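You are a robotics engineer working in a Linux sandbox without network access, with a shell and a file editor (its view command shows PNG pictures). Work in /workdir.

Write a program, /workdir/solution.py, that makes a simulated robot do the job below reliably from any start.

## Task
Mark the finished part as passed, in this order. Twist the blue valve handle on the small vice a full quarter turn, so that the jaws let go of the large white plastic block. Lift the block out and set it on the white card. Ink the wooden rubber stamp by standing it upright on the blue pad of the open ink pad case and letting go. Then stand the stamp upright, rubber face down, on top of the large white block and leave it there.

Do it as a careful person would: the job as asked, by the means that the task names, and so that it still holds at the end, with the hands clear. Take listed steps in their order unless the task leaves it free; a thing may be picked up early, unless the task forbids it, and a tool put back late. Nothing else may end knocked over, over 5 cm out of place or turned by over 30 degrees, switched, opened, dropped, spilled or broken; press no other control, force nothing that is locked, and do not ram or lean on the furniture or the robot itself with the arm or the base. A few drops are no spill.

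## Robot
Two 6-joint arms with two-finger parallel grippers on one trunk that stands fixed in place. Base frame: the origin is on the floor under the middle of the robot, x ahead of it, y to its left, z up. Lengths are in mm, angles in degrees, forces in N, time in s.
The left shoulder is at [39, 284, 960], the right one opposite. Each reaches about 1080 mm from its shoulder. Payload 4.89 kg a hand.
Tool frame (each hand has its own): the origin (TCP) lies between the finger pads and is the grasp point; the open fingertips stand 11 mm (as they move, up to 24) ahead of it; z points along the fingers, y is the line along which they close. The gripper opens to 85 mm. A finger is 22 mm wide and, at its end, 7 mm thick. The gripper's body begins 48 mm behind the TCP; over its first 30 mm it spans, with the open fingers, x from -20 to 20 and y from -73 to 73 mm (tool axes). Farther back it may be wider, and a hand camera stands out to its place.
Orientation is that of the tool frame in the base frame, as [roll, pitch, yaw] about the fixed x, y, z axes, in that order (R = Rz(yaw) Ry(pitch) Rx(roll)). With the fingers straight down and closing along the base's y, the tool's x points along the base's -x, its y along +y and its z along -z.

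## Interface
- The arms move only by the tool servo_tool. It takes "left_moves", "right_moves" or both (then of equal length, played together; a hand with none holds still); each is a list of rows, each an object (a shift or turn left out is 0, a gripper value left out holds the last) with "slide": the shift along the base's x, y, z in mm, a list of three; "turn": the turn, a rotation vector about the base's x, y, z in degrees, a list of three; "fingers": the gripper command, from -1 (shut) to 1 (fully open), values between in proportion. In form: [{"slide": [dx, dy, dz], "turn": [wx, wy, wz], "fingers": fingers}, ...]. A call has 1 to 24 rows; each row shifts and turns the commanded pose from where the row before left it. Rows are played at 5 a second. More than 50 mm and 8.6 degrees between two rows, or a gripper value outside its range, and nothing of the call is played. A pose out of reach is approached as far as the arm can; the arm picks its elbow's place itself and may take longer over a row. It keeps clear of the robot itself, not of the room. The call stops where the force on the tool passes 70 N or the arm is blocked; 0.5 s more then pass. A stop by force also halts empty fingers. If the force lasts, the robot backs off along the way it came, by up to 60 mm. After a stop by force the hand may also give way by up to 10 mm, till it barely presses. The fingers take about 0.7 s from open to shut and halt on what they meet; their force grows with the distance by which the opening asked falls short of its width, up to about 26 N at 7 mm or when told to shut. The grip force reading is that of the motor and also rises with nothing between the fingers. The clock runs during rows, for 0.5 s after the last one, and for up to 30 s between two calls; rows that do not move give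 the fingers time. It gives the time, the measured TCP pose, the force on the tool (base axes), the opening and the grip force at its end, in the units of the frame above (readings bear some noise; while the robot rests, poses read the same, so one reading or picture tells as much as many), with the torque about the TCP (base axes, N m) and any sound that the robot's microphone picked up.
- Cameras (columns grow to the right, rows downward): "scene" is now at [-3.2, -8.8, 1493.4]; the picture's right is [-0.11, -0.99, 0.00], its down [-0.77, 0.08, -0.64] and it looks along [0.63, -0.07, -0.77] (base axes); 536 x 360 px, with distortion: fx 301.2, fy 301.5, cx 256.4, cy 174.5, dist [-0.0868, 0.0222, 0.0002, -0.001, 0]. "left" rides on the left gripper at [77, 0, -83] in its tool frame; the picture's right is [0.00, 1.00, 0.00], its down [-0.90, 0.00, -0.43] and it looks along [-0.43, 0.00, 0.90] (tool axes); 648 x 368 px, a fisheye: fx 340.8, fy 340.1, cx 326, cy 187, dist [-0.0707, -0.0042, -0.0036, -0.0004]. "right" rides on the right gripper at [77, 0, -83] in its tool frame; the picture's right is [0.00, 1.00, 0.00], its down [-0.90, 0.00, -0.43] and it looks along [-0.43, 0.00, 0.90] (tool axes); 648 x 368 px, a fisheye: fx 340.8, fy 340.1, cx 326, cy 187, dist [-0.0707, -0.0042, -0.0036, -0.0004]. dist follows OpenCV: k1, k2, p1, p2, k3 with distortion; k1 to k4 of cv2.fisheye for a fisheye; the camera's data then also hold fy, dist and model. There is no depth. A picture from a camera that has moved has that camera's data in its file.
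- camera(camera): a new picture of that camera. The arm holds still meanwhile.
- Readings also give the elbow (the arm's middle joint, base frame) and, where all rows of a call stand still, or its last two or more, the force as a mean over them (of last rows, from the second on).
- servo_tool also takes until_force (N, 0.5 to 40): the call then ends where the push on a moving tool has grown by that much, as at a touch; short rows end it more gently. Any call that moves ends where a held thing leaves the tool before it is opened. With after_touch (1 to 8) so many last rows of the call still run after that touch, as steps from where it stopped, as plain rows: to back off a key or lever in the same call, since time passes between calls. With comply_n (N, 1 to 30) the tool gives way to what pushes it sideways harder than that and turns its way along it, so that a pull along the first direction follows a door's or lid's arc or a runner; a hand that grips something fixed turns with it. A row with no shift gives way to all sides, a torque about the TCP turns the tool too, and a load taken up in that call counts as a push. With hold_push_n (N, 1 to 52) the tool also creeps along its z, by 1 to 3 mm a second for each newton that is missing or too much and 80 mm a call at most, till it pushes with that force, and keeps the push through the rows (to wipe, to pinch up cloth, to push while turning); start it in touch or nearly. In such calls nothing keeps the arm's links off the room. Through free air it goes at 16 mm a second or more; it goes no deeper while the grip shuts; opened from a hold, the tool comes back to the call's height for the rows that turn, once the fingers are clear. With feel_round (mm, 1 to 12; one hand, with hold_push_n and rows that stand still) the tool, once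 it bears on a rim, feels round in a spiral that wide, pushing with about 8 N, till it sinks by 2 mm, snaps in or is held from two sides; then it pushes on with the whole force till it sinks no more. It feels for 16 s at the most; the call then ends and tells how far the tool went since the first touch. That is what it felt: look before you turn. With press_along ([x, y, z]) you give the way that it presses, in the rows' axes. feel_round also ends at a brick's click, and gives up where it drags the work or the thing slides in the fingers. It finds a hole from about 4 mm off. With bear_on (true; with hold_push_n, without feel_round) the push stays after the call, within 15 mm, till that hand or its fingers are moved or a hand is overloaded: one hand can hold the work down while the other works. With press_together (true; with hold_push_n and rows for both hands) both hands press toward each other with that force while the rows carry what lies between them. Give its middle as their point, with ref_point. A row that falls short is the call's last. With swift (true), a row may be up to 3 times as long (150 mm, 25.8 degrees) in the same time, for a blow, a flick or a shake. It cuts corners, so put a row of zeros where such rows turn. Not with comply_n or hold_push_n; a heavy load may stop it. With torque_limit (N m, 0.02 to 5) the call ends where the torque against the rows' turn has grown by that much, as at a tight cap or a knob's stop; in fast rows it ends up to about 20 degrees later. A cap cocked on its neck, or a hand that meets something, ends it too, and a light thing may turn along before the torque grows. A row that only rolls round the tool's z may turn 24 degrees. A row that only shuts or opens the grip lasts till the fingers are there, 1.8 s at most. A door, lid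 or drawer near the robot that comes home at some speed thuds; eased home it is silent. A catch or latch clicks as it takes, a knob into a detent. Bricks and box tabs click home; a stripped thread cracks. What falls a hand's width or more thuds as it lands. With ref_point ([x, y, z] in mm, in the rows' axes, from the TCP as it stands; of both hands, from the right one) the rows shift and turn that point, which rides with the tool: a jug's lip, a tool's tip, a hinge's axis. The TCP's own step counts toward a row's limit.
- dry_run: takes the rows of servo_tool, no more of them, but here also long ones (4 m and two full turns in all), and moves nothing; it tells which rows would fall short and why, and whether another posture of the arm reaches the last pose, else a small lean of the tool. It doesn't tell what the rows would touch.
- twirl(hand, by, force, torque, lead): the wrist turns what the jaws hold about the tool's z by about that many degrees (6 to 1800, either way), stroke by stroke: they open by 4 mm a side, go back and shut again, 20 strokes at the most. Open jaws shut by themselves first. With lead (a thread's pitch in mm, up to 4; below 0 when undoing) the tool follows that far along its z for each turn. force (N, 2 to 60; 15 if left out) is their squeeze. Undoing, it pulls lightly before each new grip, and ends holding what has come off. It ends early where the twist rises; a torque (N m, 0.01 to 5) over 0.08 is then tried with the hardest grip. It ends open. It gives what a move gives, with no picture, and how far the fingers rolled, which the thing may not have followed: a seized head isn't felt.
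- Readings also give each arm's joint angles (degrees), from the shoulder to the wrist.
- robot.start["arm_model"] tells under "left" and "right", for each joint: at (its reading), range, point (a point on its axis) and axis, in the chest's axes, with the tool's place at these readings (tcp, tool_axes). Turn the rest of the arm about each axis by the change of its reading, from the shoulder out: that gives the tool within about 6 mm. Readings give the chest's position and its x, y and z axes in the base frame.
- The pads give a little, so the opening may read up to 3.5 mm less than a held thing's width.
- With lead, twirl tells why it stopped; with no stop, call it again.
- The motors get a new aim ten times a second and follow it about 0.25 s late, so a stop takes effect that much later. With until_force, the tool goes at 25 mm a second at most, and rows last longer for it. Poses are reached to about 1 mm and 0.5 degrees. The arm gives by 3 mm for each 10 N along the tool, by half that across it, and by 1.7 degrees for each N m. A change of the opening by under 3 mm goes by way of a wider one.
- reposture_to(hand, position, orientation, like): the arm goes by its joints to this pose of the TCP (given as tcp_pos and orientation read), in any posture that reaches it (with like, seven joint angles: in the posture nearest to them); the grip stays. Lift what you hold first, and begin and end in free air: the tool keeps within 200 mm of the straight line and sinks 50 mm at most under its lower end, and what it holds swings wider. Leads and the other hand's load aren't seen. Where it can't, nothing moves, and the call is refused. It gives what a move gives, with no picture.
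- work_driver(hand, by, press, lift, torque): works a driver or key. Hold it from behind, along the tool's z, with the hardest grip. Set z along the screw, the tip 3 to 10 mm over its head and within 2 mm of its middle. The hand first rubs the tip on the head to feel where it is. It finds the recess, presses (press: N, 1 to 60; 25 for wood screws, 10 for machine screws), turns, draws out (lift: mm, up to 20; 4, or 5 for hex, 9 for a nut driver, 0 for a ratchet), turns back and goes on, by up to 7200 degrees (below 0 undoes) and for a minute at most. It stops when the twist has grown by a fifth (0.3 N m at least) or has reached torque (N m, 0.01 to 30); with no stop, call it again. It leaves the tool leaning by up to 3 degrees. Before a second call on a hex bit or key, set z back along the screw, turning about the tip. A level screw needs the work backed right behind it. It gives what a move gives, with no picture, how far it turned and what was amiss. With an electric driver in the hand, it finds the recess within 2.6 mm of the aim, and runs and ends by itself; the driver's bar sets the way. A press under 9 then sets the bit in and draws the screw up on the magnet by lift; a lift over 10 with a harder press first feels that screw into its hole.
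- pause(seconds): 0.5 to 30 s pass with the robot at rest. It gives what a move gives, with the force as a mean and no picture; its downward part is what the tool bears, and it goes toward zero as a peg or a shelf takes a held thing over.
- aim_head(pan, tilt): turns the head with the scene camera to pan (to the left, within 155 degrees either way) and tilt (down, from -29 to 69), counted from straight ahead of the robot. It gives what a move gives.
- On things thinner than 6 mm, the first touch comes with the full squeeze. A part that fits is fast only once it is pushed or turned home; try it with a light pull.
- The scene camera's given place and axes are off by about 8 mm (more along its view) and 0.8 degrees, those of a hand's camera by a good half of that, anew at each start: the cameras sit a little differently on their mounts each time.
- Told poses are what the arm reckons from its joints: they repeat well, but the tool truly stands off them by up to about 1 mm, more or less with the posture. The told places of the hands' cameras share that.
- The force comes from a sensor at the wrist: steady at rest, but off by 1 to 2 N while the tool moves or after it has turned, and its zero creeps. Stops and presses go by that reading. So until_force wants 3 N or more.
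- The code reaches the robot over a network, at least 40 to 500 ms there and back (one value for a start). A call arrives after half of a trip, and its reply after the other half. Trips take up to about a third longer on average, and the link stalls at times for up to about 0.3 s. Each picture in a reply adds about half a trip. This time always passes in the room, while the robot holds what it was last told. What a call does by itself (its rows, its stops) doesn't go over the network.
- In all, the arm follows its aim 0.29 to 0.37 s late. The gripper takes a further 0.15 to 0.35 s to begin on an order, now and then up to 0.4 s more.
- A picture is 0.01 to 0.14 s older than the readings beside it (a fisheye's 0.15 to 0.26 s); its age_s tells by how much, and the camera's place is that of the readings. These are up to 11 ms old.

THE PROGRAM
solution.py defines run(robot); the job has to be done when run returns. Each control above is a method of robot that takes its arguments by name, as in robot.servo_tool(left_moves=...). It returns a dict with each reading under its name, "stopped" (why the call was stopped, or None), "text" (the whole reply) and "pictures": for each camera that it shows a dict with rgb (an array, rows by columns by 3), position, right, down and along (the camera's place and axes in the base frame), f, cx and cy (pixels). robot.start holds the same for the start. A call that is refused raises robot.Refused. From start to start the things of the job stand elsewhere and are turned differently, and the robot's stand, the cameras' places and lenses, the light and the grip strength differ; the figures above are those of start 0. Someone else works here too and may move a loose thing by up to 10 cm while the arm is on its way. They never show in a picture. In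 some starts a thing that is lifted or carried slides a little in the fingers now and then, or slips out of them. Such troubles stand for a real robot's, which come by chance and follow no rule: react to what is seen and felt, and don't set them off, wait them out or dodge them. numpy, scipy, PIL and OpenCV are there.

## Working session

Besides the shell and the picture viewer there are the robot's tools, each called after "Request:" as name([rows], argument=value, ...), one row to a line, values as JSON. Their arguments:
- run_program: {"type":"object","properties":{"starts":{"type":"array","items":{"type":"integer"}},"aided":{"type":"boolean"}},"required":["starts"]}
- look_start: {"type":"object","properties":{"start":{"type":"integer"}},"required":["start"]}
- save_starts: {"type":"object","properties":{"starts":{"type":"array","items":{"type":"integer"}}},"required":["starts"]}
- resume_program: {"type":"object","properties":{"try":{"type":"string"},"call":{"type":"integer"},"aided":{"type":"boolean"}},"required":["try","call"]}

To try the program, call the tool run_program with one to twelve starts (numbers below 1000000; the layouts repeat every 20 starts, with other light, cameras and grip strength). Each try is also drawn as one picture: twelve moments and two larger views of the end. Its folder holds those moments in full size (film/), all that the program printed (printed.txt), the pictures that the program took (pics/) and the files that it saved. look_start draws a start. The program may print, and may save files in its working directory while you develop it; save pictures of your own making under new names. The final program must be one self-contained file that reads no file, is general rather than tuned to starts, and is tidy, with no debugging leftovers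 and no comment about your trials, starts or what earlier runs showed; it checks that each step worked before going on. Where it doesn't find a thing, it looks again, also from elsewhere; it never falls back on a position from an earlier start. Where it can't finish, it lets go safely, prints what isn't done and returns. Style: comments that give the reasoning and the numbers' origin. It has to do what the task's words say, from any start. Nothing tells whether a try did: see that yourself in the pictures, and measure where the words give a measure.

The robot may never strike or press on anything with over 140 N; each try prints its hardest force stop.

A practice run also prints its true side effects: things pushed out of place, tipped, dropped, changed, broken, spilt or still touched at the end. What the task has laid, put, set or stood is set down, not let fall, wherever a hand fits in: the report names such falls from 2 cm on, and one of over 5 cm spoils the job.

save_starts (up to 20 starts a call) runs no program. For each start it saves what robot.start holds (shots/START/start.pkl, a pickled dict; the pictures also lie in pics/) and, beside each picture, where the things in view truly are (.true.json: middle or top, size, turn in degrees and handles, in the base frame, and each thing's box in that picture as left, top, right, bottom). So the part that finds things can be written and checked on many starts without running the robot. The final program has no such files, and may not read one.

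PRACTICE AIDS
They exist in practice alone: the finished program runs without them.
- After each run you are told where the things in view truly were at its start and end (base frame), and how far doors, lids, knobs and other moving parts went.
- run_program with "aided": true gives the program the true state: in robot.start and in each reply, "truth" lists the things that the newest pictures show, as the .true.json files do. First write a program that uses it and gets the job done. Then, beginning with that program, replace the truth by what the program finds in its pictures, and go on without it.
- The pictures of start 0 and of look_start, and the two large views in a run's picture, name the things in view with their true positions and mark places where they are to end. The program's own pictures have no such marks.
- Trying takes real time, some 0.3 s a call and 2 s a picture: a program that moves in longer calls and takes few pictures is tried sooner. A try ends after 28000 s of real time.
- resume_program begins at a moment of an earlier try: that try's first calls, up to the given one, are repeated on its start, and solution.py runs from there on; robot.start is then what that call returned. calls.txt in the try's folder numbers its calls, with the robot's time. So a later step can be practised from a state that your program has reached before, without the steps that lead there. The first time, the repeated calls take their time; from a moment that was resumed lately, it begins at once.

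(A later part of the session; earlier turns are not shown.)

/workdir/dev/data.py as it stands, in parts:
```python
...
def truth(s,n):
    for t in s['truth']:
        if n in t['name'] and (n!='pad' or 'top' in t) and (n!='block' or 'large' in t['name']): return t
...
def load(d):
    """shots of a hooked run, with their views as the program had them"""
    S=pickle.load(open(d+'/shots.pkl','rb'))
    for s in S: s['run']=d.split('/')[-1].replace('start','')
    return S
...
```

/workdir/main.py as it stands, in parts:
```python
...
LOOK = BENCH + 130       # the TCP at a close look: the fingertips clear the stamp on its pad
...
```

Request:
run_program(starts=[13,5,0,4,10,11], aided=true)

```text
start 13: the program ran to its end; ended at 436 s after 221 calls; force stops 0; side effects: none; picture: runs/010_start13/film.png
truly, at the start (base frame, mm): vice valve middle [800.0, -195.0, 881.0], turned to 90.0 degrees (shut 0.0, open 90.0); large plastic block middle [750.0, -110.0, 862.0], turned -90.0 degrees; inspection card middle [619.0, -171.0, 830.0], turned -28.0 degrees; rubber stamp middle [575.0, 209.0, 869.0], turned 84.0 degrees; ink pad top [532.0, 26.0, 844.0], turned 66.0 degrees; ink pad middle [499.0, 41.0, 838.0], turned 66.0 degrees; brass cube middle [783.0, 318.0, 850.0], turned -90.0 degrees; steel cube middle [783.0, 402.0, 850.0], turned -90.0 degrees
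truly, at the end (base frame, mm): vice valve middle [800.0, -195.0, 881.0], turned to 0.0 degrees (shut 0.0, open 90.0); large plastic block middle [623.0, -173.0, 850.0], turned 153.0 degrees; inspection card middle [621.0, -172.0, 830.0], turned -28.0 degrees; rubber stamp middle [622.0, -174.0, 909.0], turned -117.0 degrees; ink pad top [532.0, 26.0, 844.0], turned 66.0 degrees
truly, parts that move: vice valve turns from 0 (shut) to 90 (open) degrees: 90 at the start, -0 to 90 on the way, 0 at the end; vice jaw slides from 0 (shut) to 40 (open) mm: 16.4 at the start, -0 to 16.4 on the way, -0 at the end; reset key slides from 0 (shut) to 4 (open) mm: -0 at the start, -0 to -0 on the way, -0 at the end; index key slides from 0 (shut) to 4 (open) mm: -0 at the start, -0 to -0 on the way, -0 at the end; scan key slides from 0 (shut) to 4 (open) mm: -0 at the start, -0 to -0 on the way, -0 at the end; emergency stop slides from 0 (shut) to 8 (open) mm: 0 at the start, 0 to 0 on the way, 0 at the end; main switch turns from 0 (shut) to 90 (open) degrees: 0 at the start, 0 to 0 on the way, 0 at the end; indexing table turns from 0 (shut) to 36000 (open) degrees: 0 at the start, 0 to 0 on the way, 0 at the end
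Trouble: staged near.
Trouble: the fingers did not get hold of the stamp.
Trouble: staged lid+tip.
Trouble: staged on.
Trouble: the stamp has fallen over or hides the block.
Done.

start 5: the program ran to its end; ended at 517 s after 211 calls; force stops 0; side effects: none; picture: runs/010_start5/film.png
truly, at the start (base frame, mm): vice valve middle [850.0, -195.0, 881.0], turned to 90.0 degrees (shut 0.0, open 90.0); large plastic block middle [800.0, -110.0, 862.0], turned -90.0 degrees; inspection card middle [532.0, -188.0, 830.0], turned -159.0 degrees; rubber stamp middle [607.0, 271.0, 869.0], turned 17.0 degrees; ink pad top [692.0, -6.0, 844.0], turned 30.0 degrees; ink pad middle [674.0, 25.0, 838.0], turned 30.0 degrees
truly, at the end (base frame, mm): vice valve middle [850.0, -195.0, 881.0], turned to 0.0 degrees (shut 0.0, open 90.0); large plastic block middle [533.0, -189.0, 850.0], turned -158.0 degrees; inspection card middle [532.0, -188.0, 830.0], turned -159.0 degrees; rubber stamp middle [532.0, -189.0, 909.0], turned 21.0 degrees; ink pad top [693.0, -7.0, 844.0], turned 30.0 degrees
truly, parts that move: vice valve turns from 0 (shut) to 90 (open) degrees: 90 at the start, -0 to 90 on the way, 0 at the end; vice jaw slides from 0 (shut) to 40 (open) mm: 16.4 at the start, -0 to 16.4 on the way, -0 at the end; main switch turns from 0 (shut) to 90 (open) degrees: 0 at the start, 0 to 0 on the way, 0 at the end; emergency stop slides from 0 (shut) to 8 (open) mm: 0 at the start, 0 to 0 on the way, 0 at the end; indexing table turns from 0 (shut) to 36000 (open) degrees: 0 at the start, 0 to 0 on the way, 0 at the end; reset key slides from 0 (shut) to 4 (open) mm: -0 at the start, -0 to -0 on the way, -0 at the end; index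 key slides from 0 (shut) to 4 (open) mm: -0 at the start, -0 to -0 on the way, -0 at the end; scan key slides from 0 (shut) to 4 (open) mm: -0 at the start, -0 to -0 on the way, -0 at the end
Trouble: staged lid.
Trouble: the fingers did not get hold of the stamp.
Trouble: staged lid+tip.
Trouble: staged near+tip.
Trouble: the stamp has fallen over or hides the block.
Done.

start 0: the program ran to its end; ended at 539 s after 249 calls; force stops 0; side effects: none; picture: runs/010_start0/film.png
truly, at the start (base frame, mm): vice valve middle [850.0, -195.0, 881.0], turned to 90.0 degrees (shut 0.0, open 90.0); large plastic block middle [800.0, -110.0, 862.0], turned -90.0 degrees; inspection card middle [627.0, -154.0, 830.0], turned 98.0 degrees; rubber stamp middle [474.0, 158.0, 869.0], turned 101.0 degrees; ink pad top [683.0, 123.0, 844.0], turned 26.0 degrees; ink pad middle [667.0, 156.0, 838.0], turned 26.0 degrees; vice jaw middle [800.0, -138.0, 852.0], slid to 16.4 (shut 0.0, open 40.0); brass cube middle [768.0, 374.0, 850.0], turned -90.0 degrees
truly, at the end (base frame, mm): vice valve middle [850.0, -195.0, 881.0], turned to -0.0 degrees (shut 0.0, open 90.0); large plastic block middle [640.0, -153.0, 850.0], turned 6.0 degrees; inspection card middle [639.0, -152.0, 830.0], turned 95.0 degrees; rubber stamp middle [640.0, -153.0, 909.0], turned 96.0 degrees; ink pad top [683.0, 123.0, 844.0], turned 26.0 degrees
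truly, parts that move: vice valve turns from 0 (shut) to 90 (open) degrees: 90 at the start, -0 to 90 on the way, -0 at the end; vice jaw slides from 0 (shut) to 40 (open) mm: 16.4 at the start, -0 to 16.4 on the way, -0 at the end; reset key slides from 0 (shut) to 4 (open) mm: -0 at the start, -0 to -0 on the way, -0 at the end; index key slides from 0 (shut) to 4 (open) mm: -0 at the start, -0 to -0 on the way, -0 at the end; scan key slides from 0 (shut) to 4 (open) mm: -0 at the start, -0 to -0 on the way, -0 at the end; main switch turns from 0 (shut) to 90 (open) degrees: 0 at the start, 0 to 0 on the way, 0 at the end; emergency stop slides from 0 (shut) to 8 (open) mm: 0 at the start, 0 to 0 on the way, 0 at the end; indexing table turns from 0 (shut) to 36000 (open) degrees: 0 at the start, 0 to 0 on the way, 0 at the end
Trouble: staged lid.
Trouble: the fingers did not get hold of the stamp.
Trouble: staged lid+tip.
Trouble: something is in the way of the fingers at the stamp.
Trouble: staged near+tip.
Trouble: the stamp has fallen over or hides the block.
Done.

start 4: the program ran to its end; ended at 469 s after 234 calls; force stops 0; side effects: none; picture: runs/010_start4/film.png
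truly, at the start (base frame, mm): vice valve middle [800.0, -245.0, 881.0], turned to 90.0 degrees (shut 0.0, open 90.0); large plastic block middle [750.0, -160.0, 862.0], turned -90.0 degrees; inspection card middle [544.0, -252.0, 830.0], turned 84.0 degrees; rubber stamp middle [648.0, 311.0, 869.0], turned -31.0 degrees; ink pad top [588.0, 71.0, 844.0], turned -91.0 degrees; ink pad middle [624.0, 70.0, 838.0], turned -91.0 degrees; vice jaw middle [750.0, -188.0, 852.0], slid to 16.4 (shut 0.0, open 40.0); brass cube middle [718.0, 389.0, 850.0], turned -90.0 degrees
truly, at the end (base frame, mm): vice valve middle [800.0, -245.0, 881.0], turned to -0.0 degrees (shut 0.0, open 90.0); large plastic block middle [544.0, -253.0, 850.0], turned -6.0 degrees; inspection card middle [544.0, -252.0, 830.0], turned 84.0 degrees; rubber stamp middle [545.0, -253.0, 909.0], turned 84.0 degrees; ink pad top [587.0, 71.0, 844.0], turned -91.0 degrees; steel cube middle [718.0, 473.0, 850.0], turned -90.0 degrees; brass cube middle [718.0, 389.0, 850.0], turned -90.0 degrees
truly, parts that move: vice valve turns from 0 (shut) to 90 (open) degrees: 90 at the start, -0 to 90 on the way, -0 at the end; vice jaw slides from 0 (shut) to 40 (open) mm: 16.4 at the start, -0 to 16.4 on the way, -0 at the end; index key slides from 0 (shut) to 4 (open) mm: -0 at the start, -0 to -0 on the way, -0 at the end; scan key slides from 0 (shut) to 4 (open) mm: -0 at the start, -0 to -0 on the way, -0 at the end; emergency stop slides from 0 (shut) to 8 (open) mm: 0 at the start, 0 to 0 on the way, 0 at the end; main switch turns from 0 (shut) to 90 (open) degrees: 0 at the start, 0 to 0 on the way, 0 at the end; indexing table turns from 0 (shut) to 36000 (open) degrees: 0 at the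 start, 0 to 0 on the way, 0 at the end; reset key slides from 0 (shut) to 4 (open) mm: -0 at the start, -0 to -0 on the way, -0 at the end
Trouble: staged rim.
Trouble: something is in the way of the fingers at the stamp.
Trouble: staged rim+tip.
Trouble: the stamp is not wholly on the ink pad.
Trouble: staged near.
Trouble: the stamp has fallen over or hides the block.
Done.

start 10: the program ran to its end; ended at 358 s after 170 calls; force stops 0; side effects: none; picture: runs/010_start10/film.png
truly, at the start (base frame, mm): vice valve middle [850.0, -195.0, 881.0], turned to 90.0 degrees (shut 0.0, open 90.0); large plastic block middle [800.0, -110.0, 862.0], turned -90.0 degrees; inspection card middle [543.0, 130.0, 830.0], turned 68.0 degrees; rubber stamp middle [531.0, 430.0, 869.0], turned 70.0 degrees; ink pad top [630.0, 262.0, 844.0], turned 8.0 degrees; ink pad middle [625.0, 298.0, 838.0], turned 8.0 degrees
truly, at the end (base frame, mm): vice valve middle [850.0, -195.0, 881.0], turned to -0.0 degrees (shut 0.0, open 90.0); large plastic block middle [542.0, 132.0, 850.0], turned -22.0 degrees; inspection card middle [543.0, 130.0, 830.0], turned 68.0 degrees; rubber stamp middle [542.0, 132.0, 909.0], turned -107.0 degrees; ink pad top [630.0, 263.0, 844.0], turned 8.0 degrees; ink pad middle [625.0, 298.0, 838.0], turned 8.0 degrees
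truly, parts that move: vice valve turns from 0 (shut) to 90 (open) degrees: 90 at the start, -0 to 90 on the way, -0 at the end; vice jaw slides from 0 (shut) to 40 (open) mm: 16.4 at the start, -0 to 16.4 on the way, -0 at the end; reset key slides from 0 (shut) to 4 (open) mm: -0 at the start, -0 to -0 on the way, -0 at the end; index key slides from 0 (shut) to 4 (open) mm: -0 at the start, -0 to -0 on the way, -0 at the end; scan key slides from 0 (shut) to 4 (open) mm: -0 at the start, -0 to -0 on the way, -0 at the end; main switch turns from 0 (shut) to 90 (open) degrees: 0 at the start, 0 to 0 on the way, 0 at the end; emergency stop slides from 0 (shut) to 8 (open) mm: 0 at the start, 0 to 0 on the way, 0 at the end; indexing table turns from 0 (shut) to 36000 (open) degrees: 0 at the start, 0 to 0 on the way, 0 at the end
Trouble: the block slipped.
Trouble: staged rim+tip.
Trouble: staged near.
Done.

start 11: the program ran to its end; ended at 411 s after 205 calls; force stops 0; side effects: none; picture: runs/010_start11/film.png
truly, at the start (base frame, mm): vice valve middle [800.0, -145.0, 881.0], turned to 90.0 degrees (shut 0.0, open 90.0); large plastic block middle [750.0, -60.0, 862.0], turned -90.0 degrees; inspection card middle [484.0, 21.0, 830.0], turned 82.0 degrees; rubber stamp middle [488.0, 187.0, 869.0], turned 105.0 degrees; ink pad top [628.0, 146.0, 844.0], turned -176.0 degrees; ink pad middle [631.0, 110.0, 838.0], turned -176.0 degrees
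truly, at the end (base frame, mm): vice valve middle [800.0, -145.0, 881.0], turned to -0.0 degrees (shut 0.0, open 90.0); large plastic block middle [485.0, 20.0, 850.0], turned -98.0 degrees; inspection card middle [484.0, 21.0, 830.0], turned 82.0 degrees; rubber stamp middle [485.0, 19.0, 909.0], turned 76.0 degrees; ink pad top [628.0, 146.0, 844.0], turned -176.0 degrees
truly, parts that move: vice valve turns from 0 (shut) to 90 (open) degrees: 90 at the start, -0 to 90 on the way, -0 at the end; vice jaw slides from 0 (shut) to 40 (open) mm: 16.4 at the start, -0 to 16.4 on the way, -0 at the end; index key slides from 0 (shut) to 4 (open) mm: -0 at the start, -0 to -0 on the way, -0 at the end; scan key slides from 0 (shut) to 4 (open) mm: -0 at the start, -0 to -0 on the way, -0 at the end; reset key slides from 0 (shut) to 4 (open) mm: -0 at the start, -0 to -0 on the way, -0 at the end; emergency stop slides from 0 (shut) to 8 (open) mm: 0 at the start, 0 to 0 on the way, 0 at the end; main switch turns from 0 (shut) to 90 (open) degrees: 0 at the start, 0 to 0 on the way, 0 at the end; indexing table turns from 0 (shut) to 36000 (open) degrees: 0 at the start, 0 to 0 on the way, 0 at the end
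Trouble: staged rim.
Trouble: the fingers did not get hold of the stamp.
Trouble: staged rim+tip.
Trouble: staged on.
Trouble: the stamp has fallen over or hides the block.
Done.
```

```bash
cd /workdir && cp main.py dev/main_010.py && cat > dev/brief.py <<'E'
import sys,re,glob,numpy as np
# only what is amiss: weak or wrong looks, troubles, high forces
for d in sorted(glob.glob(f'runs/{sys.argv[1]}*')):
    out=[];F=(0,0);n=0
    for l in open(d+'/log.txt'):
        if l.startswith(('LOOK','INHAND')):
            n+=1
            m=re.match(r'(LOOK|INHAND) (\d+) ([a-z ]*)(-?[\d.]+) ',l); e=re.search(r'ERR (\[.*?\]) yaw (\S+) truetilt (\S+)',l); t=re.search(r' t(\d+) ',l)
            nm={'valve handle ':'V','ink pad ':'P','card ':'C','block ':'B','stamp ':'S','':'H'}[m[3]]; sc=int(float(m[4])*100); x=''
            if e and t:
                k=np.linalg.norm(eval(e[1])); tt=0 if e[3]=='None' else int(e[3])
                if k>6 or (abs(int(t[1])-tt)>7 and nm!='B'): x=f':{k:.0f}mm,t{t[1]}/{tt}'
            if (x or sc<70) and int(m[2])>6: out.append(f'{nm}{sc}@{m[2]}{x}')
        elif l.startswith('   '):
            f=np.linalg.norm(eval(re.search(r'F (\[.*?\])',l)[1])); F=max(F,(round(f),int(l.split()[0])))
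        elif not l.startswith('STAGE'): out.append('<'+l.strip()[8:40]+'>')
    print(d[5:].replace('start',''),'looks',n,'Fmax %d@%d'%F,' '.join(out))
E
python dev/brief.py 010; python - <<'E'
import sys; sys.path.insert(0,'/workdir/dev')
from data import *
for r in ('010_start0','009_start2'):
  last=None
  for s in load('/workdir/runs/'+r):
    t=s['truth'] and truth(s,'card')
    if t and t['centre']!=last: last=t['centre']; print(r,s['n'],s['tag'],last)
E
```

```text
010_0 looks 55 Fmax 8@15 C61@27 C63@29 <43 staged lid> C60@54 C56@56 <93 the fingers did not get hold > <114 staged lid+tip> S72@118:2mm,t105/94 <128 something is in the way of t> H57@145 C63@174 <189 staged near+tip> <195 the stamp has fallen over or> C57@224
010_10 looks 41 Fmax 7@15 <36 the block slipped> B69@43 <90 staged rim+tip> C67@121 <136 staged near> C43@146:276mm,t0/0
010_11 looks 47 Fmax 9@116 <37 staged rim> B68@42 <82 the fingers did not get hold > <102 staged rim+tip> C55@134 <150 staged on> <155 the stamp has fallen over or> C59@181
010_13 looks 51 Fmax 11@12 <39 staged near> <84 the fingers did not get hold > <105 staged lid+tip> S70@110:7mm,t90/79 S45@112:26mm,t108/79 S45@114:29mm,t90/79 <157 staged on> S0@162 <168 the stamp has fallen over or> B70@194:13mm,t0/0
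010_4 looks 52 Fmax 9@121 <37 staged rim> <81 something is in the way of th> <102 staged rim+tip> S65@107 H50@122 <131 the stamp is not wholly on t> <169 staged near> S0@175 <181 the stamp has fallen over or>
010_5 looks 48 Fmax 7@15 <41 staged lid> B72@44:10mm,t0/9 B78@48:218mm,t0/9 <90 the fingers did not get hold > <111 staged lid+tip> S77@115:4mm,t105/94 S87@117:4mm,t105/94 S89@121:4mm,t105/94 H76@132:10mm,t24/11 <156 staged near+tip> <163 the stamp has fallen over or>
010_start0 3 valve handle [627.0, -154.0, 830.0]
010_start0 193 stamp [639.0, -152.0, 830.0]
009_start2 3 valve handle [549.0, -180.0, 830.0]
009_start2 143 stamp [557.0, -181.0, 830.0]
```

```bash
cd /workdir && cat dev/build.sh && wc -l main.py && sed -n 1,420p main.py
```

```text
#!/bin/sh
cd /workdir; cat main.py "$@" > solution.py; python -c "import solution"
1155 main.py
"""Mark the finished part as passed: open the vice, block onto the card, ink the stamp, stamp the block.

Things are found by fitting their known shapes to the hand cameras' pictures, after each camera has
been calibrated on its own fingers. Every step ends with a look at its result. A step that went wrong
(a thing was moved, missed or slipped out) is taken up again from what is then seen.

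Lengths are in mm, angles in degrees, forces in N; places are in the base frame unless said otherwise.
"""
from collections import namedtuple
from contextlib import suppress
from functools import partial

import cv2
import numpy as np
from scipy.spatial.transform import Rotation

# --------------------------------------------------------------------------------------------------
# Geometry
# --------------------------------------------------------------------------------------------------

UP = np.array([0.0, 0.0, 1.0])


def turn(axis, degrees):
    return Rotation.from_euler(axis, degrees, degrees=True).as_matrix()


def spin(vector):
    return Rotation.from_rotvec(vector, degrees=True).as_matrix()


def spin_between(before, after):
    return Rotation.from_matrix(after @ before.T).as_rotvec(degrees=True)


def unit(v):
    return v / (np.linalg.norm(v, axis=-1, keepdims=True) + 1e-12)


def wrap(angle, period=360):
    return (angle + period / 2) % period - period / 2


class Pose:
    """A frame with origin p and axes R. Calling it maps its own points to the outer frame."""

    def __init__(self, p=(0, 0, 0), R=np.eye(3)):
        self.p, self.R = np.array(p, float), np.array(R, float)

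    def __call__(self, points):
        return np.asarray(points, float) @ self.R.T + self.p

    def __mul__(self, inner):
        return Pose(self(inner.p), self.R @ inner.R)

    def inv(self):
        return Pose(-self.p @ self.R, self.R.T)

    def moved(self, shift, vector=(0, 0, 0)):
        return Pose(self.p + shift, spin(vector) @ self.R)

    def at_height(self, z):
        return Pose([*self.p[:2], z], self.R)

    def distance(self, other):
        return np.linalg.norm(self.p - other.p)

    @property
    def yaw(self):
        return np.degrees(np.arctan2(self.R[1, 0], self.R[0, 0]))

    @property
    def tilt(self):
        return np.degrees(np.arccos(np.clip(self.R[2, 2], -1, 1)))


def flat(p, yaw=0.0):
    return Pose(p, turn("z", yaw))


def hand_down(p, yaw=0.0, lean=0.0):
    """A tool pose with the fingers down. At yaw 0 the camera is on the robot's side; a positive lean
    points the fingers away from the camera's side, which lowers the camera."""
    return Pose(p, turn("z", yaw) @ turn("y", 180 - lean))


def grid(x, y, z):
    """All combinations of the given coordinates; with two of each, the corners of a box."""
    return np.stack(np.meshgrid(x, y, z, indexing="ij"), -1).reshape(-1, 3).astype(float)


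def lathe(profile):
    """Points on a body turned about z, from (height, radius) pairs."""
    a = np.radians(np.arange(0, 360, 15))
    return np.vstack([np.c_[r * np.cos(a), r * np.sin(a), np.full(len(a), z)] for z, r in profile])


# --------------------------------------------------------------------------------------------------
# The cell's things, as measured. A shape is a list of convex parts, each given by its points.
# --------------------------------------------------------------------------------------------------

BENCH = 830.0                # height of the bench top
PAD_TOP = BENCH + 14         # the blue pad; the rim of its case is 2 mm higher
VICE_BED = BENCH + 12        # what the block stands on in the vice; the jaws are 20 mm higher
VALVE_FOOT = BENCH + 36      # top of the valve's black body
BLOCK = 40.0                 # edge of the large block, whose origin is its middle

# Valve handle: a blade along x on a round hub, origin at the foot of its axis.
VALVE = [grid((-15.2, 15.2), (-3.6, 3.6), (9, 30)), lathe([(1, 11.7), (9, 11.7)])]
BLADE_WIDTH = 8.0
PAD = [grid((-50, 50), (-31, 31), (0,))]
CARD_HALF = np.array([63.5, 38.0])
CARD = [grid((-1, 1), (-1, 1), (0,)) * [*CARD_HALF, 0]]
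# Stamp, with its origin in the middle of the rubber face. Its foot is of no one colour: red rubber, wood,
# a white label and blue ink. Above that come the wooden top of the base, the neck and the pear-shaped knob.
STAMP_FOOT = [np.vstack([grid((-29, 29), (-14, 14), (0,)), grid((-31, 31), (-14.8, 14.8), (7, 11.5))])]
STAMP = [np.vstack([grid((-31, 31), (-14.8, 14.8), (11.5, 13.8)), grid((-29.8, 29.8), (-13.6, 13.6), (15,))]),
         lathe([(15, 7.8), (38, 7)]),
         lathe([(38, 7), (53, 14.1), (58, 15.7), (62, 15.9), (67.7, 14.3), (73.4, 9.7), (79, 1)])]
KNOB = np.array([0.0, 0.0, 62.0])    # middle of the knob's widest part
KNOB_WIDTH = 31.0
NECK = np.array([0.0, 0.0, 31.0])    # about its centre of mass
NECK_WIDTH = 16.0

# The dark inner faces of the fully open fingers in the tool frame, as the hand camera sees them.
FINGER_FACES = [np.array([[x, y, z] for x, z in
                          ((-10.4, -28.3), (13.1, -28.3), (13.1, 4), (8.5, 10.2), (-8, 10.2), (-10.4, 8))])
                for y in (-42.6, 42.6)]


def cube(half=BLOCK / 2):
    return [grid((-half, half), (-half, half), (-half, half))]


def block_faces(pose, view):
    """The faces of the block that the camera sees. White on white, it shows by the edges between them."""
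    corners = cube(BLOCK / 2 - 0.4)[0]      # its edges are slightly rounded
    eye = pose.inv()(view.eye.p)
    return [corners[corners[:, i] * eye[i] > 0] for i in range(3)
            if abs(eye[i]) - BLOCK / 2 > 0.08 * np.linalg.norm(eye)]


def fingertip(gap):
    """How far the tips stand ahead of the TCP: they swing on 57 mm links, from 24 (shut) to 11 (open)."""
    return 24 - 57 + np.sqrt(57 ** 2 - (gap / 2 - 6) ** 2)


def finger_parts(gap):
    """The fingers and their linkages, which hide part of the hand camera's picture."""
    tip, parts = fingertip(gap), []
    for side in ([1, -1, 1], [1, 1, 1]):
        parts.append(grid((-12, 12), (gap / 2, gap / 2 + 15), (tip - 45, tip)) * side)
        parts.append(np.vstack([grid((-20, 20), (gap / 2, gap / 2 + 34), (tip - 39,)),
                                grid((-20, 20), (0, 73), (-60,))]) * side)
    return parts


def in_workspace(p):
    """Roughly the part of the room that a hand can reach from above; nothing is sought beyond it."""
    return p[0] > 360 and -420 < p[1] < 720 and np.hypot(p[0] - 60, abs(p[1]) - 420) < 1000


# --------------------------------------------------------------------------------------------------
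# Pictures, and fitting shapes to them
# --------------------------------------------------------------------------------------------------

Sight = namedtuple("Sight", "pose score")     # score: 0 (nothing like it) to 1 (a perfect match)
SURE = 0.68                                   # good enough to act on
LIKELY = 0.5                                  # good enough to go and have a closer look
SAME = 8.0                                    # two sights this close agree; one is good to 1 to 4 mm
VIEW_SLOPE = 1.3                              # farther aside than this times its height, a camera sees too little

# How far a fit may stray from its first guess: shifts along and turns about x, y and z.
LEVEL = (10, 10, 0, 0, 0, 15)
TUMBLED = (10, 10, 10, 12, 12, 15)
HELD = (3, 3, 5, 8, 8, 10)


def best(sights):
    return max(sights, key=lambda sight: sight.score, default=Sight(None, 0.0))


def sample(image, pixels, how=cv2.INTER_LINEAR):
    pixels = np.asarray(pixels, np.float32)
    return cv2.remap(image, pixels.reshape(len(pixels), -1, 2), None, how).reshape(pixels.shape[:-1])


def disc(size):
    return cv2.getStructuringElement(cv2.MORPH_ELLIPSE, (int(size) | 1,) * 2)


class View:
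    """A hand camera's picture. The mount is where the camera truly is, seen from its told place."""

    def __init__(self, picture, mount=Pose()):
        axes = np.array([picture[key] for key in ("right", "down", "along")]).T
        self.told = Pose(picture["position"], Rotation.from_matrix(axes).as_matrix())
        self.eye = self.told * mount
        self.f = picture["f"]
        self.K = np.array([[self.f, 0, picture["cx"]], [0, picture["fy"], picture["cy"]], [0, 0, 1]])
        self.dist = np.array(picture["dist"], float)

        # Most of any picture is grey steel and floor, so its median hue is the camera's colour cast.
        rgb = cv2.GaussianBlur(np.asarray(picture["rgb"], np.float32), (0, 0), 0.8)
        tones = rgb[::4, ::4].reshape(-1, 3)
        tones = np.vstack([tones[(tones.min(1) > 40) & (tones.max(1) < 235)], np.ones((1, 3), np.float32)])
        cast = np.median(tones / tones.mean(1, keepdims=True), axis=0)
        self.grey = (rgb / cast).mean(2)
        ceiling = 252 / cast.max()      # cut off alike in all colours, burnt-out glare stays white
        r, g, b = cv2.split(np.minimum(rgb / cast, ceiling))
        self.warm = r - b
        # Red and blue differ by 0.2 to 0.4 of their sum on the wood and on the blue things (less in a
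        # glare), and hardly at all on steel. On the wood green lies about halfway between them, unlike
        # on brass or red keys, unless red is burnt out.
        vivid = abs(r - b) > np.minimum(0.14 * (r + b + 20), 30)
        self.blue = vivid & (b > r) & (g - r < 0.55 * (b - r))
        self.wood = vivid & (r > b) & (abs(g - b - 0.45 * (r - b)) < 0.17 * (r - b) + 1)
        self.wood |= (r > ceiling - 8) & (r - b > 22) & (g - b > 0.3 * (r - b))

        # The pixels that show the room: not the border, nor the black beyond the fisheye's circle.
        rows, columns = np.indices(r.shape)
        lit = np.hypot(columns - picture["cx"], rows - picture["cy"]) < 0.98 * self.f
        self.free = np.pad(lit[3:-3, 3:-3], 3).astype(np.uint8)
        self.border = self.free - cv2.erode(self.free, disc(5))

    def project(self, points):
        x, y, z = self.eye.inv()(points).T
        r = np.hypot(x, y) + 1e-9
        angle = np.minimum(np.arctan2(r, z), 1.5)
        gain = angle * np.polyval([*self.dist[::-1], 1], angle ** 2) / r
        return np.stack([x * gain, y * gain], -1) * self.K.diagonal()[:2] + self.K[:2, 2]

    def on_level(self, pixels, z):
        """Where the rays through these pixels meet the height z."""
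        slopes = cv2.fisheye.undistortPoints(np.array(pixels, float).reshape(-1, 1, 2), self.K, self.dist)[:, 0]
        rays = np.c_[slopes, np.ones(len(slopes))] @ self.eye.R.T
        return self.eye.p + rays * (z - self.eye.p[2]) / np.minimum(rays[:, 2:], -1e-3)

    def pixels_per_mm(self, z):
        return self.f / (self.eye.p[2] - z)

    def shows(self, pixels):
        return sample(self.free, pixels, cv2.INTER_NEAREST) > 0

    def cover(self, shape, pose):
        """The pixels that a shape would fill."""
        mask = np.zeros_like(self.free)
        for part in shape:
            points = outline([part], pose, self)[0]
            if len(points) > 2:
                cv2.fillPoly(mask, [np.round(self.project(points) * 8).astype(np.int32)], 1, shift=3)
        return mask

    def hide(self, shape, pose):
        """Leave out the pixels of something that stands in front of what is sought."""
        self.free = self.free & ~cv2.dilate(self.cover(shape, pose), disc(9))


def elevation(shape, pose, view):
    """At what angle above the shape's own ground plane the camera stands."""
    return np.degrees(np.arcsin(unit(pose.inv()(view.eye.p) - shape[0][:, 2].min() * UP)[2]))


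def outline(shape, pose, view, inner=False, foot=()):
    """Points, about 4 px apart, and their tangents along the shape's outline as the camera sees it. With
    inner, the edges between its parts are kept too. Where it borders on its foot it has no sure edge,
    unless it is seen so steeply that the foot is a mere line."""
    parts = [pose(part) for part in (shape + foot if foot and elevation(shape, pose, view) < 45 else shape)]
    ahead = unit(np.vstack(parts).mean(0) - view.eye.p)
    across = unit(np.cross(view.eye.R[:, 1], ahead))
    axes = np.array([across, np.cross(ahead, across), ahead]).T

    def drawn(points):       # in a pinhole picture aimed at the shape, where convex parts stay convex
        q = (points - view.eye.p) @ axes
        return q[:, :2] / np.maximum(q[:, 2:], 1.0) * view.f

    hulls = [part[cv2.convexHull(drawn(part).astype(np.float32), returnPoints=False)[:, 0]] for part in parts]
    hulls = [np.vstack([hull, hull[:1]]) for hull in hulls]
    points, tangents = [], []
    for hull in hulls[:len(shape)]:
        length = np.r_[0, np.cumsum(np.linalg.norm(np.diff(drawn(hull), axis=0), axis=1))]
        marks = np.arange(2, length[-1], max(4, length[-1] / 500))
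        p = np.stack([np.interp(marks, length, coordinate) for coordinate in hull.T], -1)
        keep = np.ones(len(p), bool)
        for other in hulls:
            if other is not hull and not inner:
                sides = unit(np.diff(drawn(other), axis=0))
                off = drawn(p)[:, None] - drawn(other)[:-1]
                keep &= (sides[:, 0] * off[..., 1] - sides[:, 1] * off[..., 0]).min(1) < -2
        points.append(p[keep])
        tangents.append(unit(np.diff(hull, axis=0))[np.searchsorted(length, marks) - 1][keep])
    return np.vstack(points), np.vstack(tangents)


# How a thing's edges show: the image to look in; whether the thing is the brighter side there; the least
# slope (levels a px) that counts as an edge; over how many px along it the grain is averaged; and the parts
# below the thing's shape, if any, that may or may not share its colour.
Edges = namedtuple("Edges", "image signed floor smooth foot", defaults=[()])
WOOD_EDGES = Edges(lambda view: view.warm, True, 1.5, 3, STAMP_FOOT)
BLUE_EDGES = Edges(lambda view: -view.warm, True, 1.5, 3)
WHITE_EDGES = Edges(lambda view: view.grey, False, 0.7, 8)
FINGER_EDGES = Edges(lambda view: -40 * np.log(view.grey + 30), True, 0.8, 3)


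def find_edges(view, edges, points, tangents, reach):
    """Search reach px to either side of each outline point for the picture's edge. Gives the points'
    pixels, their outward normals, the edge's offset along these, a weight (0 where there is no edge),
    and whether an edge could be seen there at all: not behind something, nor within burnt-out glare."""
    pixels = view.project(points)
    along = unit(view.project(points + 0.1 * tangents) - pixels)
    outward = along[:, ::-1] * [1, -1]
    steps = np.arange(-reach - 4, reach + 5)
    patch = (pixels[:, None, None] + outward[:, None, None] * steps[:, None, None]
             + along[:, None, None] * np.arange(-edges.smooth, edges.smooth + 1)[:, None])
    profile = sample(edges.image(view), patch).mean(2)
    slope = (profile[:, :-2] - profile[:, 2:]) / 2
    slope = slope if edges.signed else abs(slope)
    before, here, after = slope[:, 2:-4], slope[:, 3:-3], slope[:, 4:-2]
    # An edge stands out from the slope 3 px beside it; the soft rim of a shadow or a glare does not.
    sharp = here - np.maximum(np.minimum(slope[:, :-6], slope[:, 6:]), 0)
    # Strength levels off, so that a faint edge close by can win against a harsh one farther off.
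    strength = np.where((here > before) & (here >= after) & (sharp > edges.floor),
                        sharp / (abs(sharp) + 4 * edges.floor), 0)
    pick = (strength * np.exp(-0.3 * (steps[4:-4] / reach) ** 2)).argmax(1)
    before, here, after, strength = (a[np.arange(len(pick)), pick] for a in (before, here, after, strength))
    offset = pick - reach + np.clip((after - before) / (2 * (2 * here - before - after) + 1e-6), -0.5, 0.5)
    visible = view.shows(pixels) & (sample(view.grey, patch[:, reach:reach + 9]).mean(2).min(1) < 247)
    return pixels, outward, offset, strength * visible, visible


def refine(shape, pose, views, edges, slack, reaches):
    """Pull a shape's outline onto the pictures' edges by robust least squares, once for each reach.
    Gives the pose, the share of the visible outline that lies on an edge, and the share that is visible."""
    slack, strayed = np.array(slack, float), np.zeros(6)
    for reach in reaches:
        rows, offsets, weights, visible = [], [], [], []
        for view in views:
            parts = shape(pose, view) if callable(shape) else shape
            points, tangents = outline(parts, pose, view, callable(shape), edges.foot)
            if len(points):
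                pixels, outward, offset, weight, seen = find_edges(view, edges, points, tangents, reach)
                motions = [*np.eye(3), *(np.radians(np.cross(axis, points - pose.p)) for axis in np.eye(3))]
                rows.append(np.stack([((view.project(points + 0.1 * motion) - pixels) * outward).sum(1) / 0.1
                                      for motion in motions], -1))
                offsets.append(offset)
                weights.append(weight)
                visible.extend(seen)
        if sum(visible) < 6:
            return pose, 0.0, 0.0
        J, offset, weight = np.vstack(rows) * slack, np.concatenate(offsets), np.concatenate(weights)
        step = np.zeros(6)
        for scale in np.geomspace(reach, reach / 4, 6):
            w = weight / (1 + ((offset - J @ step) / scale) ** 2) ** 2
            step = np.linalg.solve((J.T * w) @ J + np.eye(6), (J.T * w) @ offset - strayed)
        strayed += step
        pose = pose.moved(*(step * slack).reshape(2, 3))
    on_edge = (abs(offset - J @ step) < 1.5) & (weight > 0)
    return pose, on_edge.sum() / sum(visible), np.mean(visible)


def settle(track, views, expected, guesses, more_guesses=list):
    """Decide how a loose thing rests: as expected, as in one of the guesses, or at some other height and
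    slant, for which more_guesses() may help. track(views, guesses, slack) fits it."""
    if expected:
        sight = track(views[-1:], [expected], LEVEL)
        rival = track(views[-1:], guesses, LEVEL)
        if sight.score > max(SURE, rival.score - 0.08) and sight.pose.distance(expected) < SAME:
            return sight
    level = track(views, guesses, LEVEL)
    if level.pose is None or level.score > 0.88:
        return level
    pose, score = track(views, [level.pose, *guesses, *more_guesses()], TUMBLED)
    # With more freedom it must fit clearly better: by far on one view, which cannot tell the height and so
    # gives a mere lead, or if it differs so slightly that there would be nothing for the thing to rest on.
    differs = abs(pose.tilt - level.pose.tilt) > 11 or abs(pose.p[2] - level.pose.p[2]) > 6
    trust = 0.92 if len(views) > 1 and differs else 0.72
    if trust * score < level.score:
        pose, trust = level.pose, 1
    pose, score = track(views[-1:], [pose], LEVEL)      # the newest view has the last word on the place
    return Sight(pose, trust * score)


def find_mount(pictures, tool):
    """Where a hand camera truly sits. It can be over 10 mm off its told place, but its own open fingers
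    are always in view and of known shape, which fixes it to about 1 mm where the hand works."""
    # The fingers are dark in every picture; whatever lies behind them is bright in at least one.
    view = View(dict(pictures[-1], rgb=np.max([picture["rgb"] for picture in pictures], axis=0)))
    dark = FINGER_EDGES.image(view)
    points, tangents = (a[::2] for a in outline(FINGER_FACES, tool, view))
    outward = find_edges(view, FINGER_EDGES, points, tangents, 1)[1]
    shifts = grid(range(-12, 13), range(-12, 13), range(-24, 25, 2)) @ view.told.R.T
    pixels = view.project((shifts[:, None] + points).reshape(-1, 3)).reshape(len(shifts), -1, 2)
    contrast = np.clip(sample(dark, pixels - 3 * outward) - sample(dark, pixels + 3 * outward), -15, 15)
    guess = view.told.moved(shifts[contrast.mean(1).argmax()])
    faces = [(view.told.inv() * tool)(face) for face in FINGER_FACES]
    pose, support, _ = refine(faces, guess, [view], FINGER_EDGES, (4, 4, 8, 0.1, 0.1, 0.3), (4, 3, 3))
    return Sight(pose.inv() * view.told, support)


# --------------------------------------------------------------------------------------------------
# Finding the coloured things: a patch of the right colour and size, then the shape's outline on it
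# --------------------------------------------------------------------------------------------------

def patches(view, mask, z, least, most, gap=0):
    """The mask's patches that lie wholly in the picture and would have an area between least and most
    (mm^2) at the height z. Pieces less than the gap apart count as one."""
    count, labels = cv2.connectedComponents(cv2.dilate(mask, disc(gap * view.pixels_per_mm(z))))
    for patch in ((labels == i) * mask * view.free for i in range(1, count)):
        place, beside, below = view.on_level(middle_of(patch) + [[0, 0], [1, 0], [0, 1]], z)
        area = cv2.countNonZero(patch) * np.linalg.norm(np.cross(beside - place, below - place))
        near = np.linalg.norm((place - view.eye.p)[:2]) < VIEW_SLOPE * (view.eye.p[2] - z)
        if least < area < most and near and in_workspace(place) and not (patch & view.border).any():
            yield patch


def middle_of(mask):
    moments = cv2.moments(mask, True)
    return np.array([moments["m10"], moments["m01"]]) / max(moments["m00"], 1)
```

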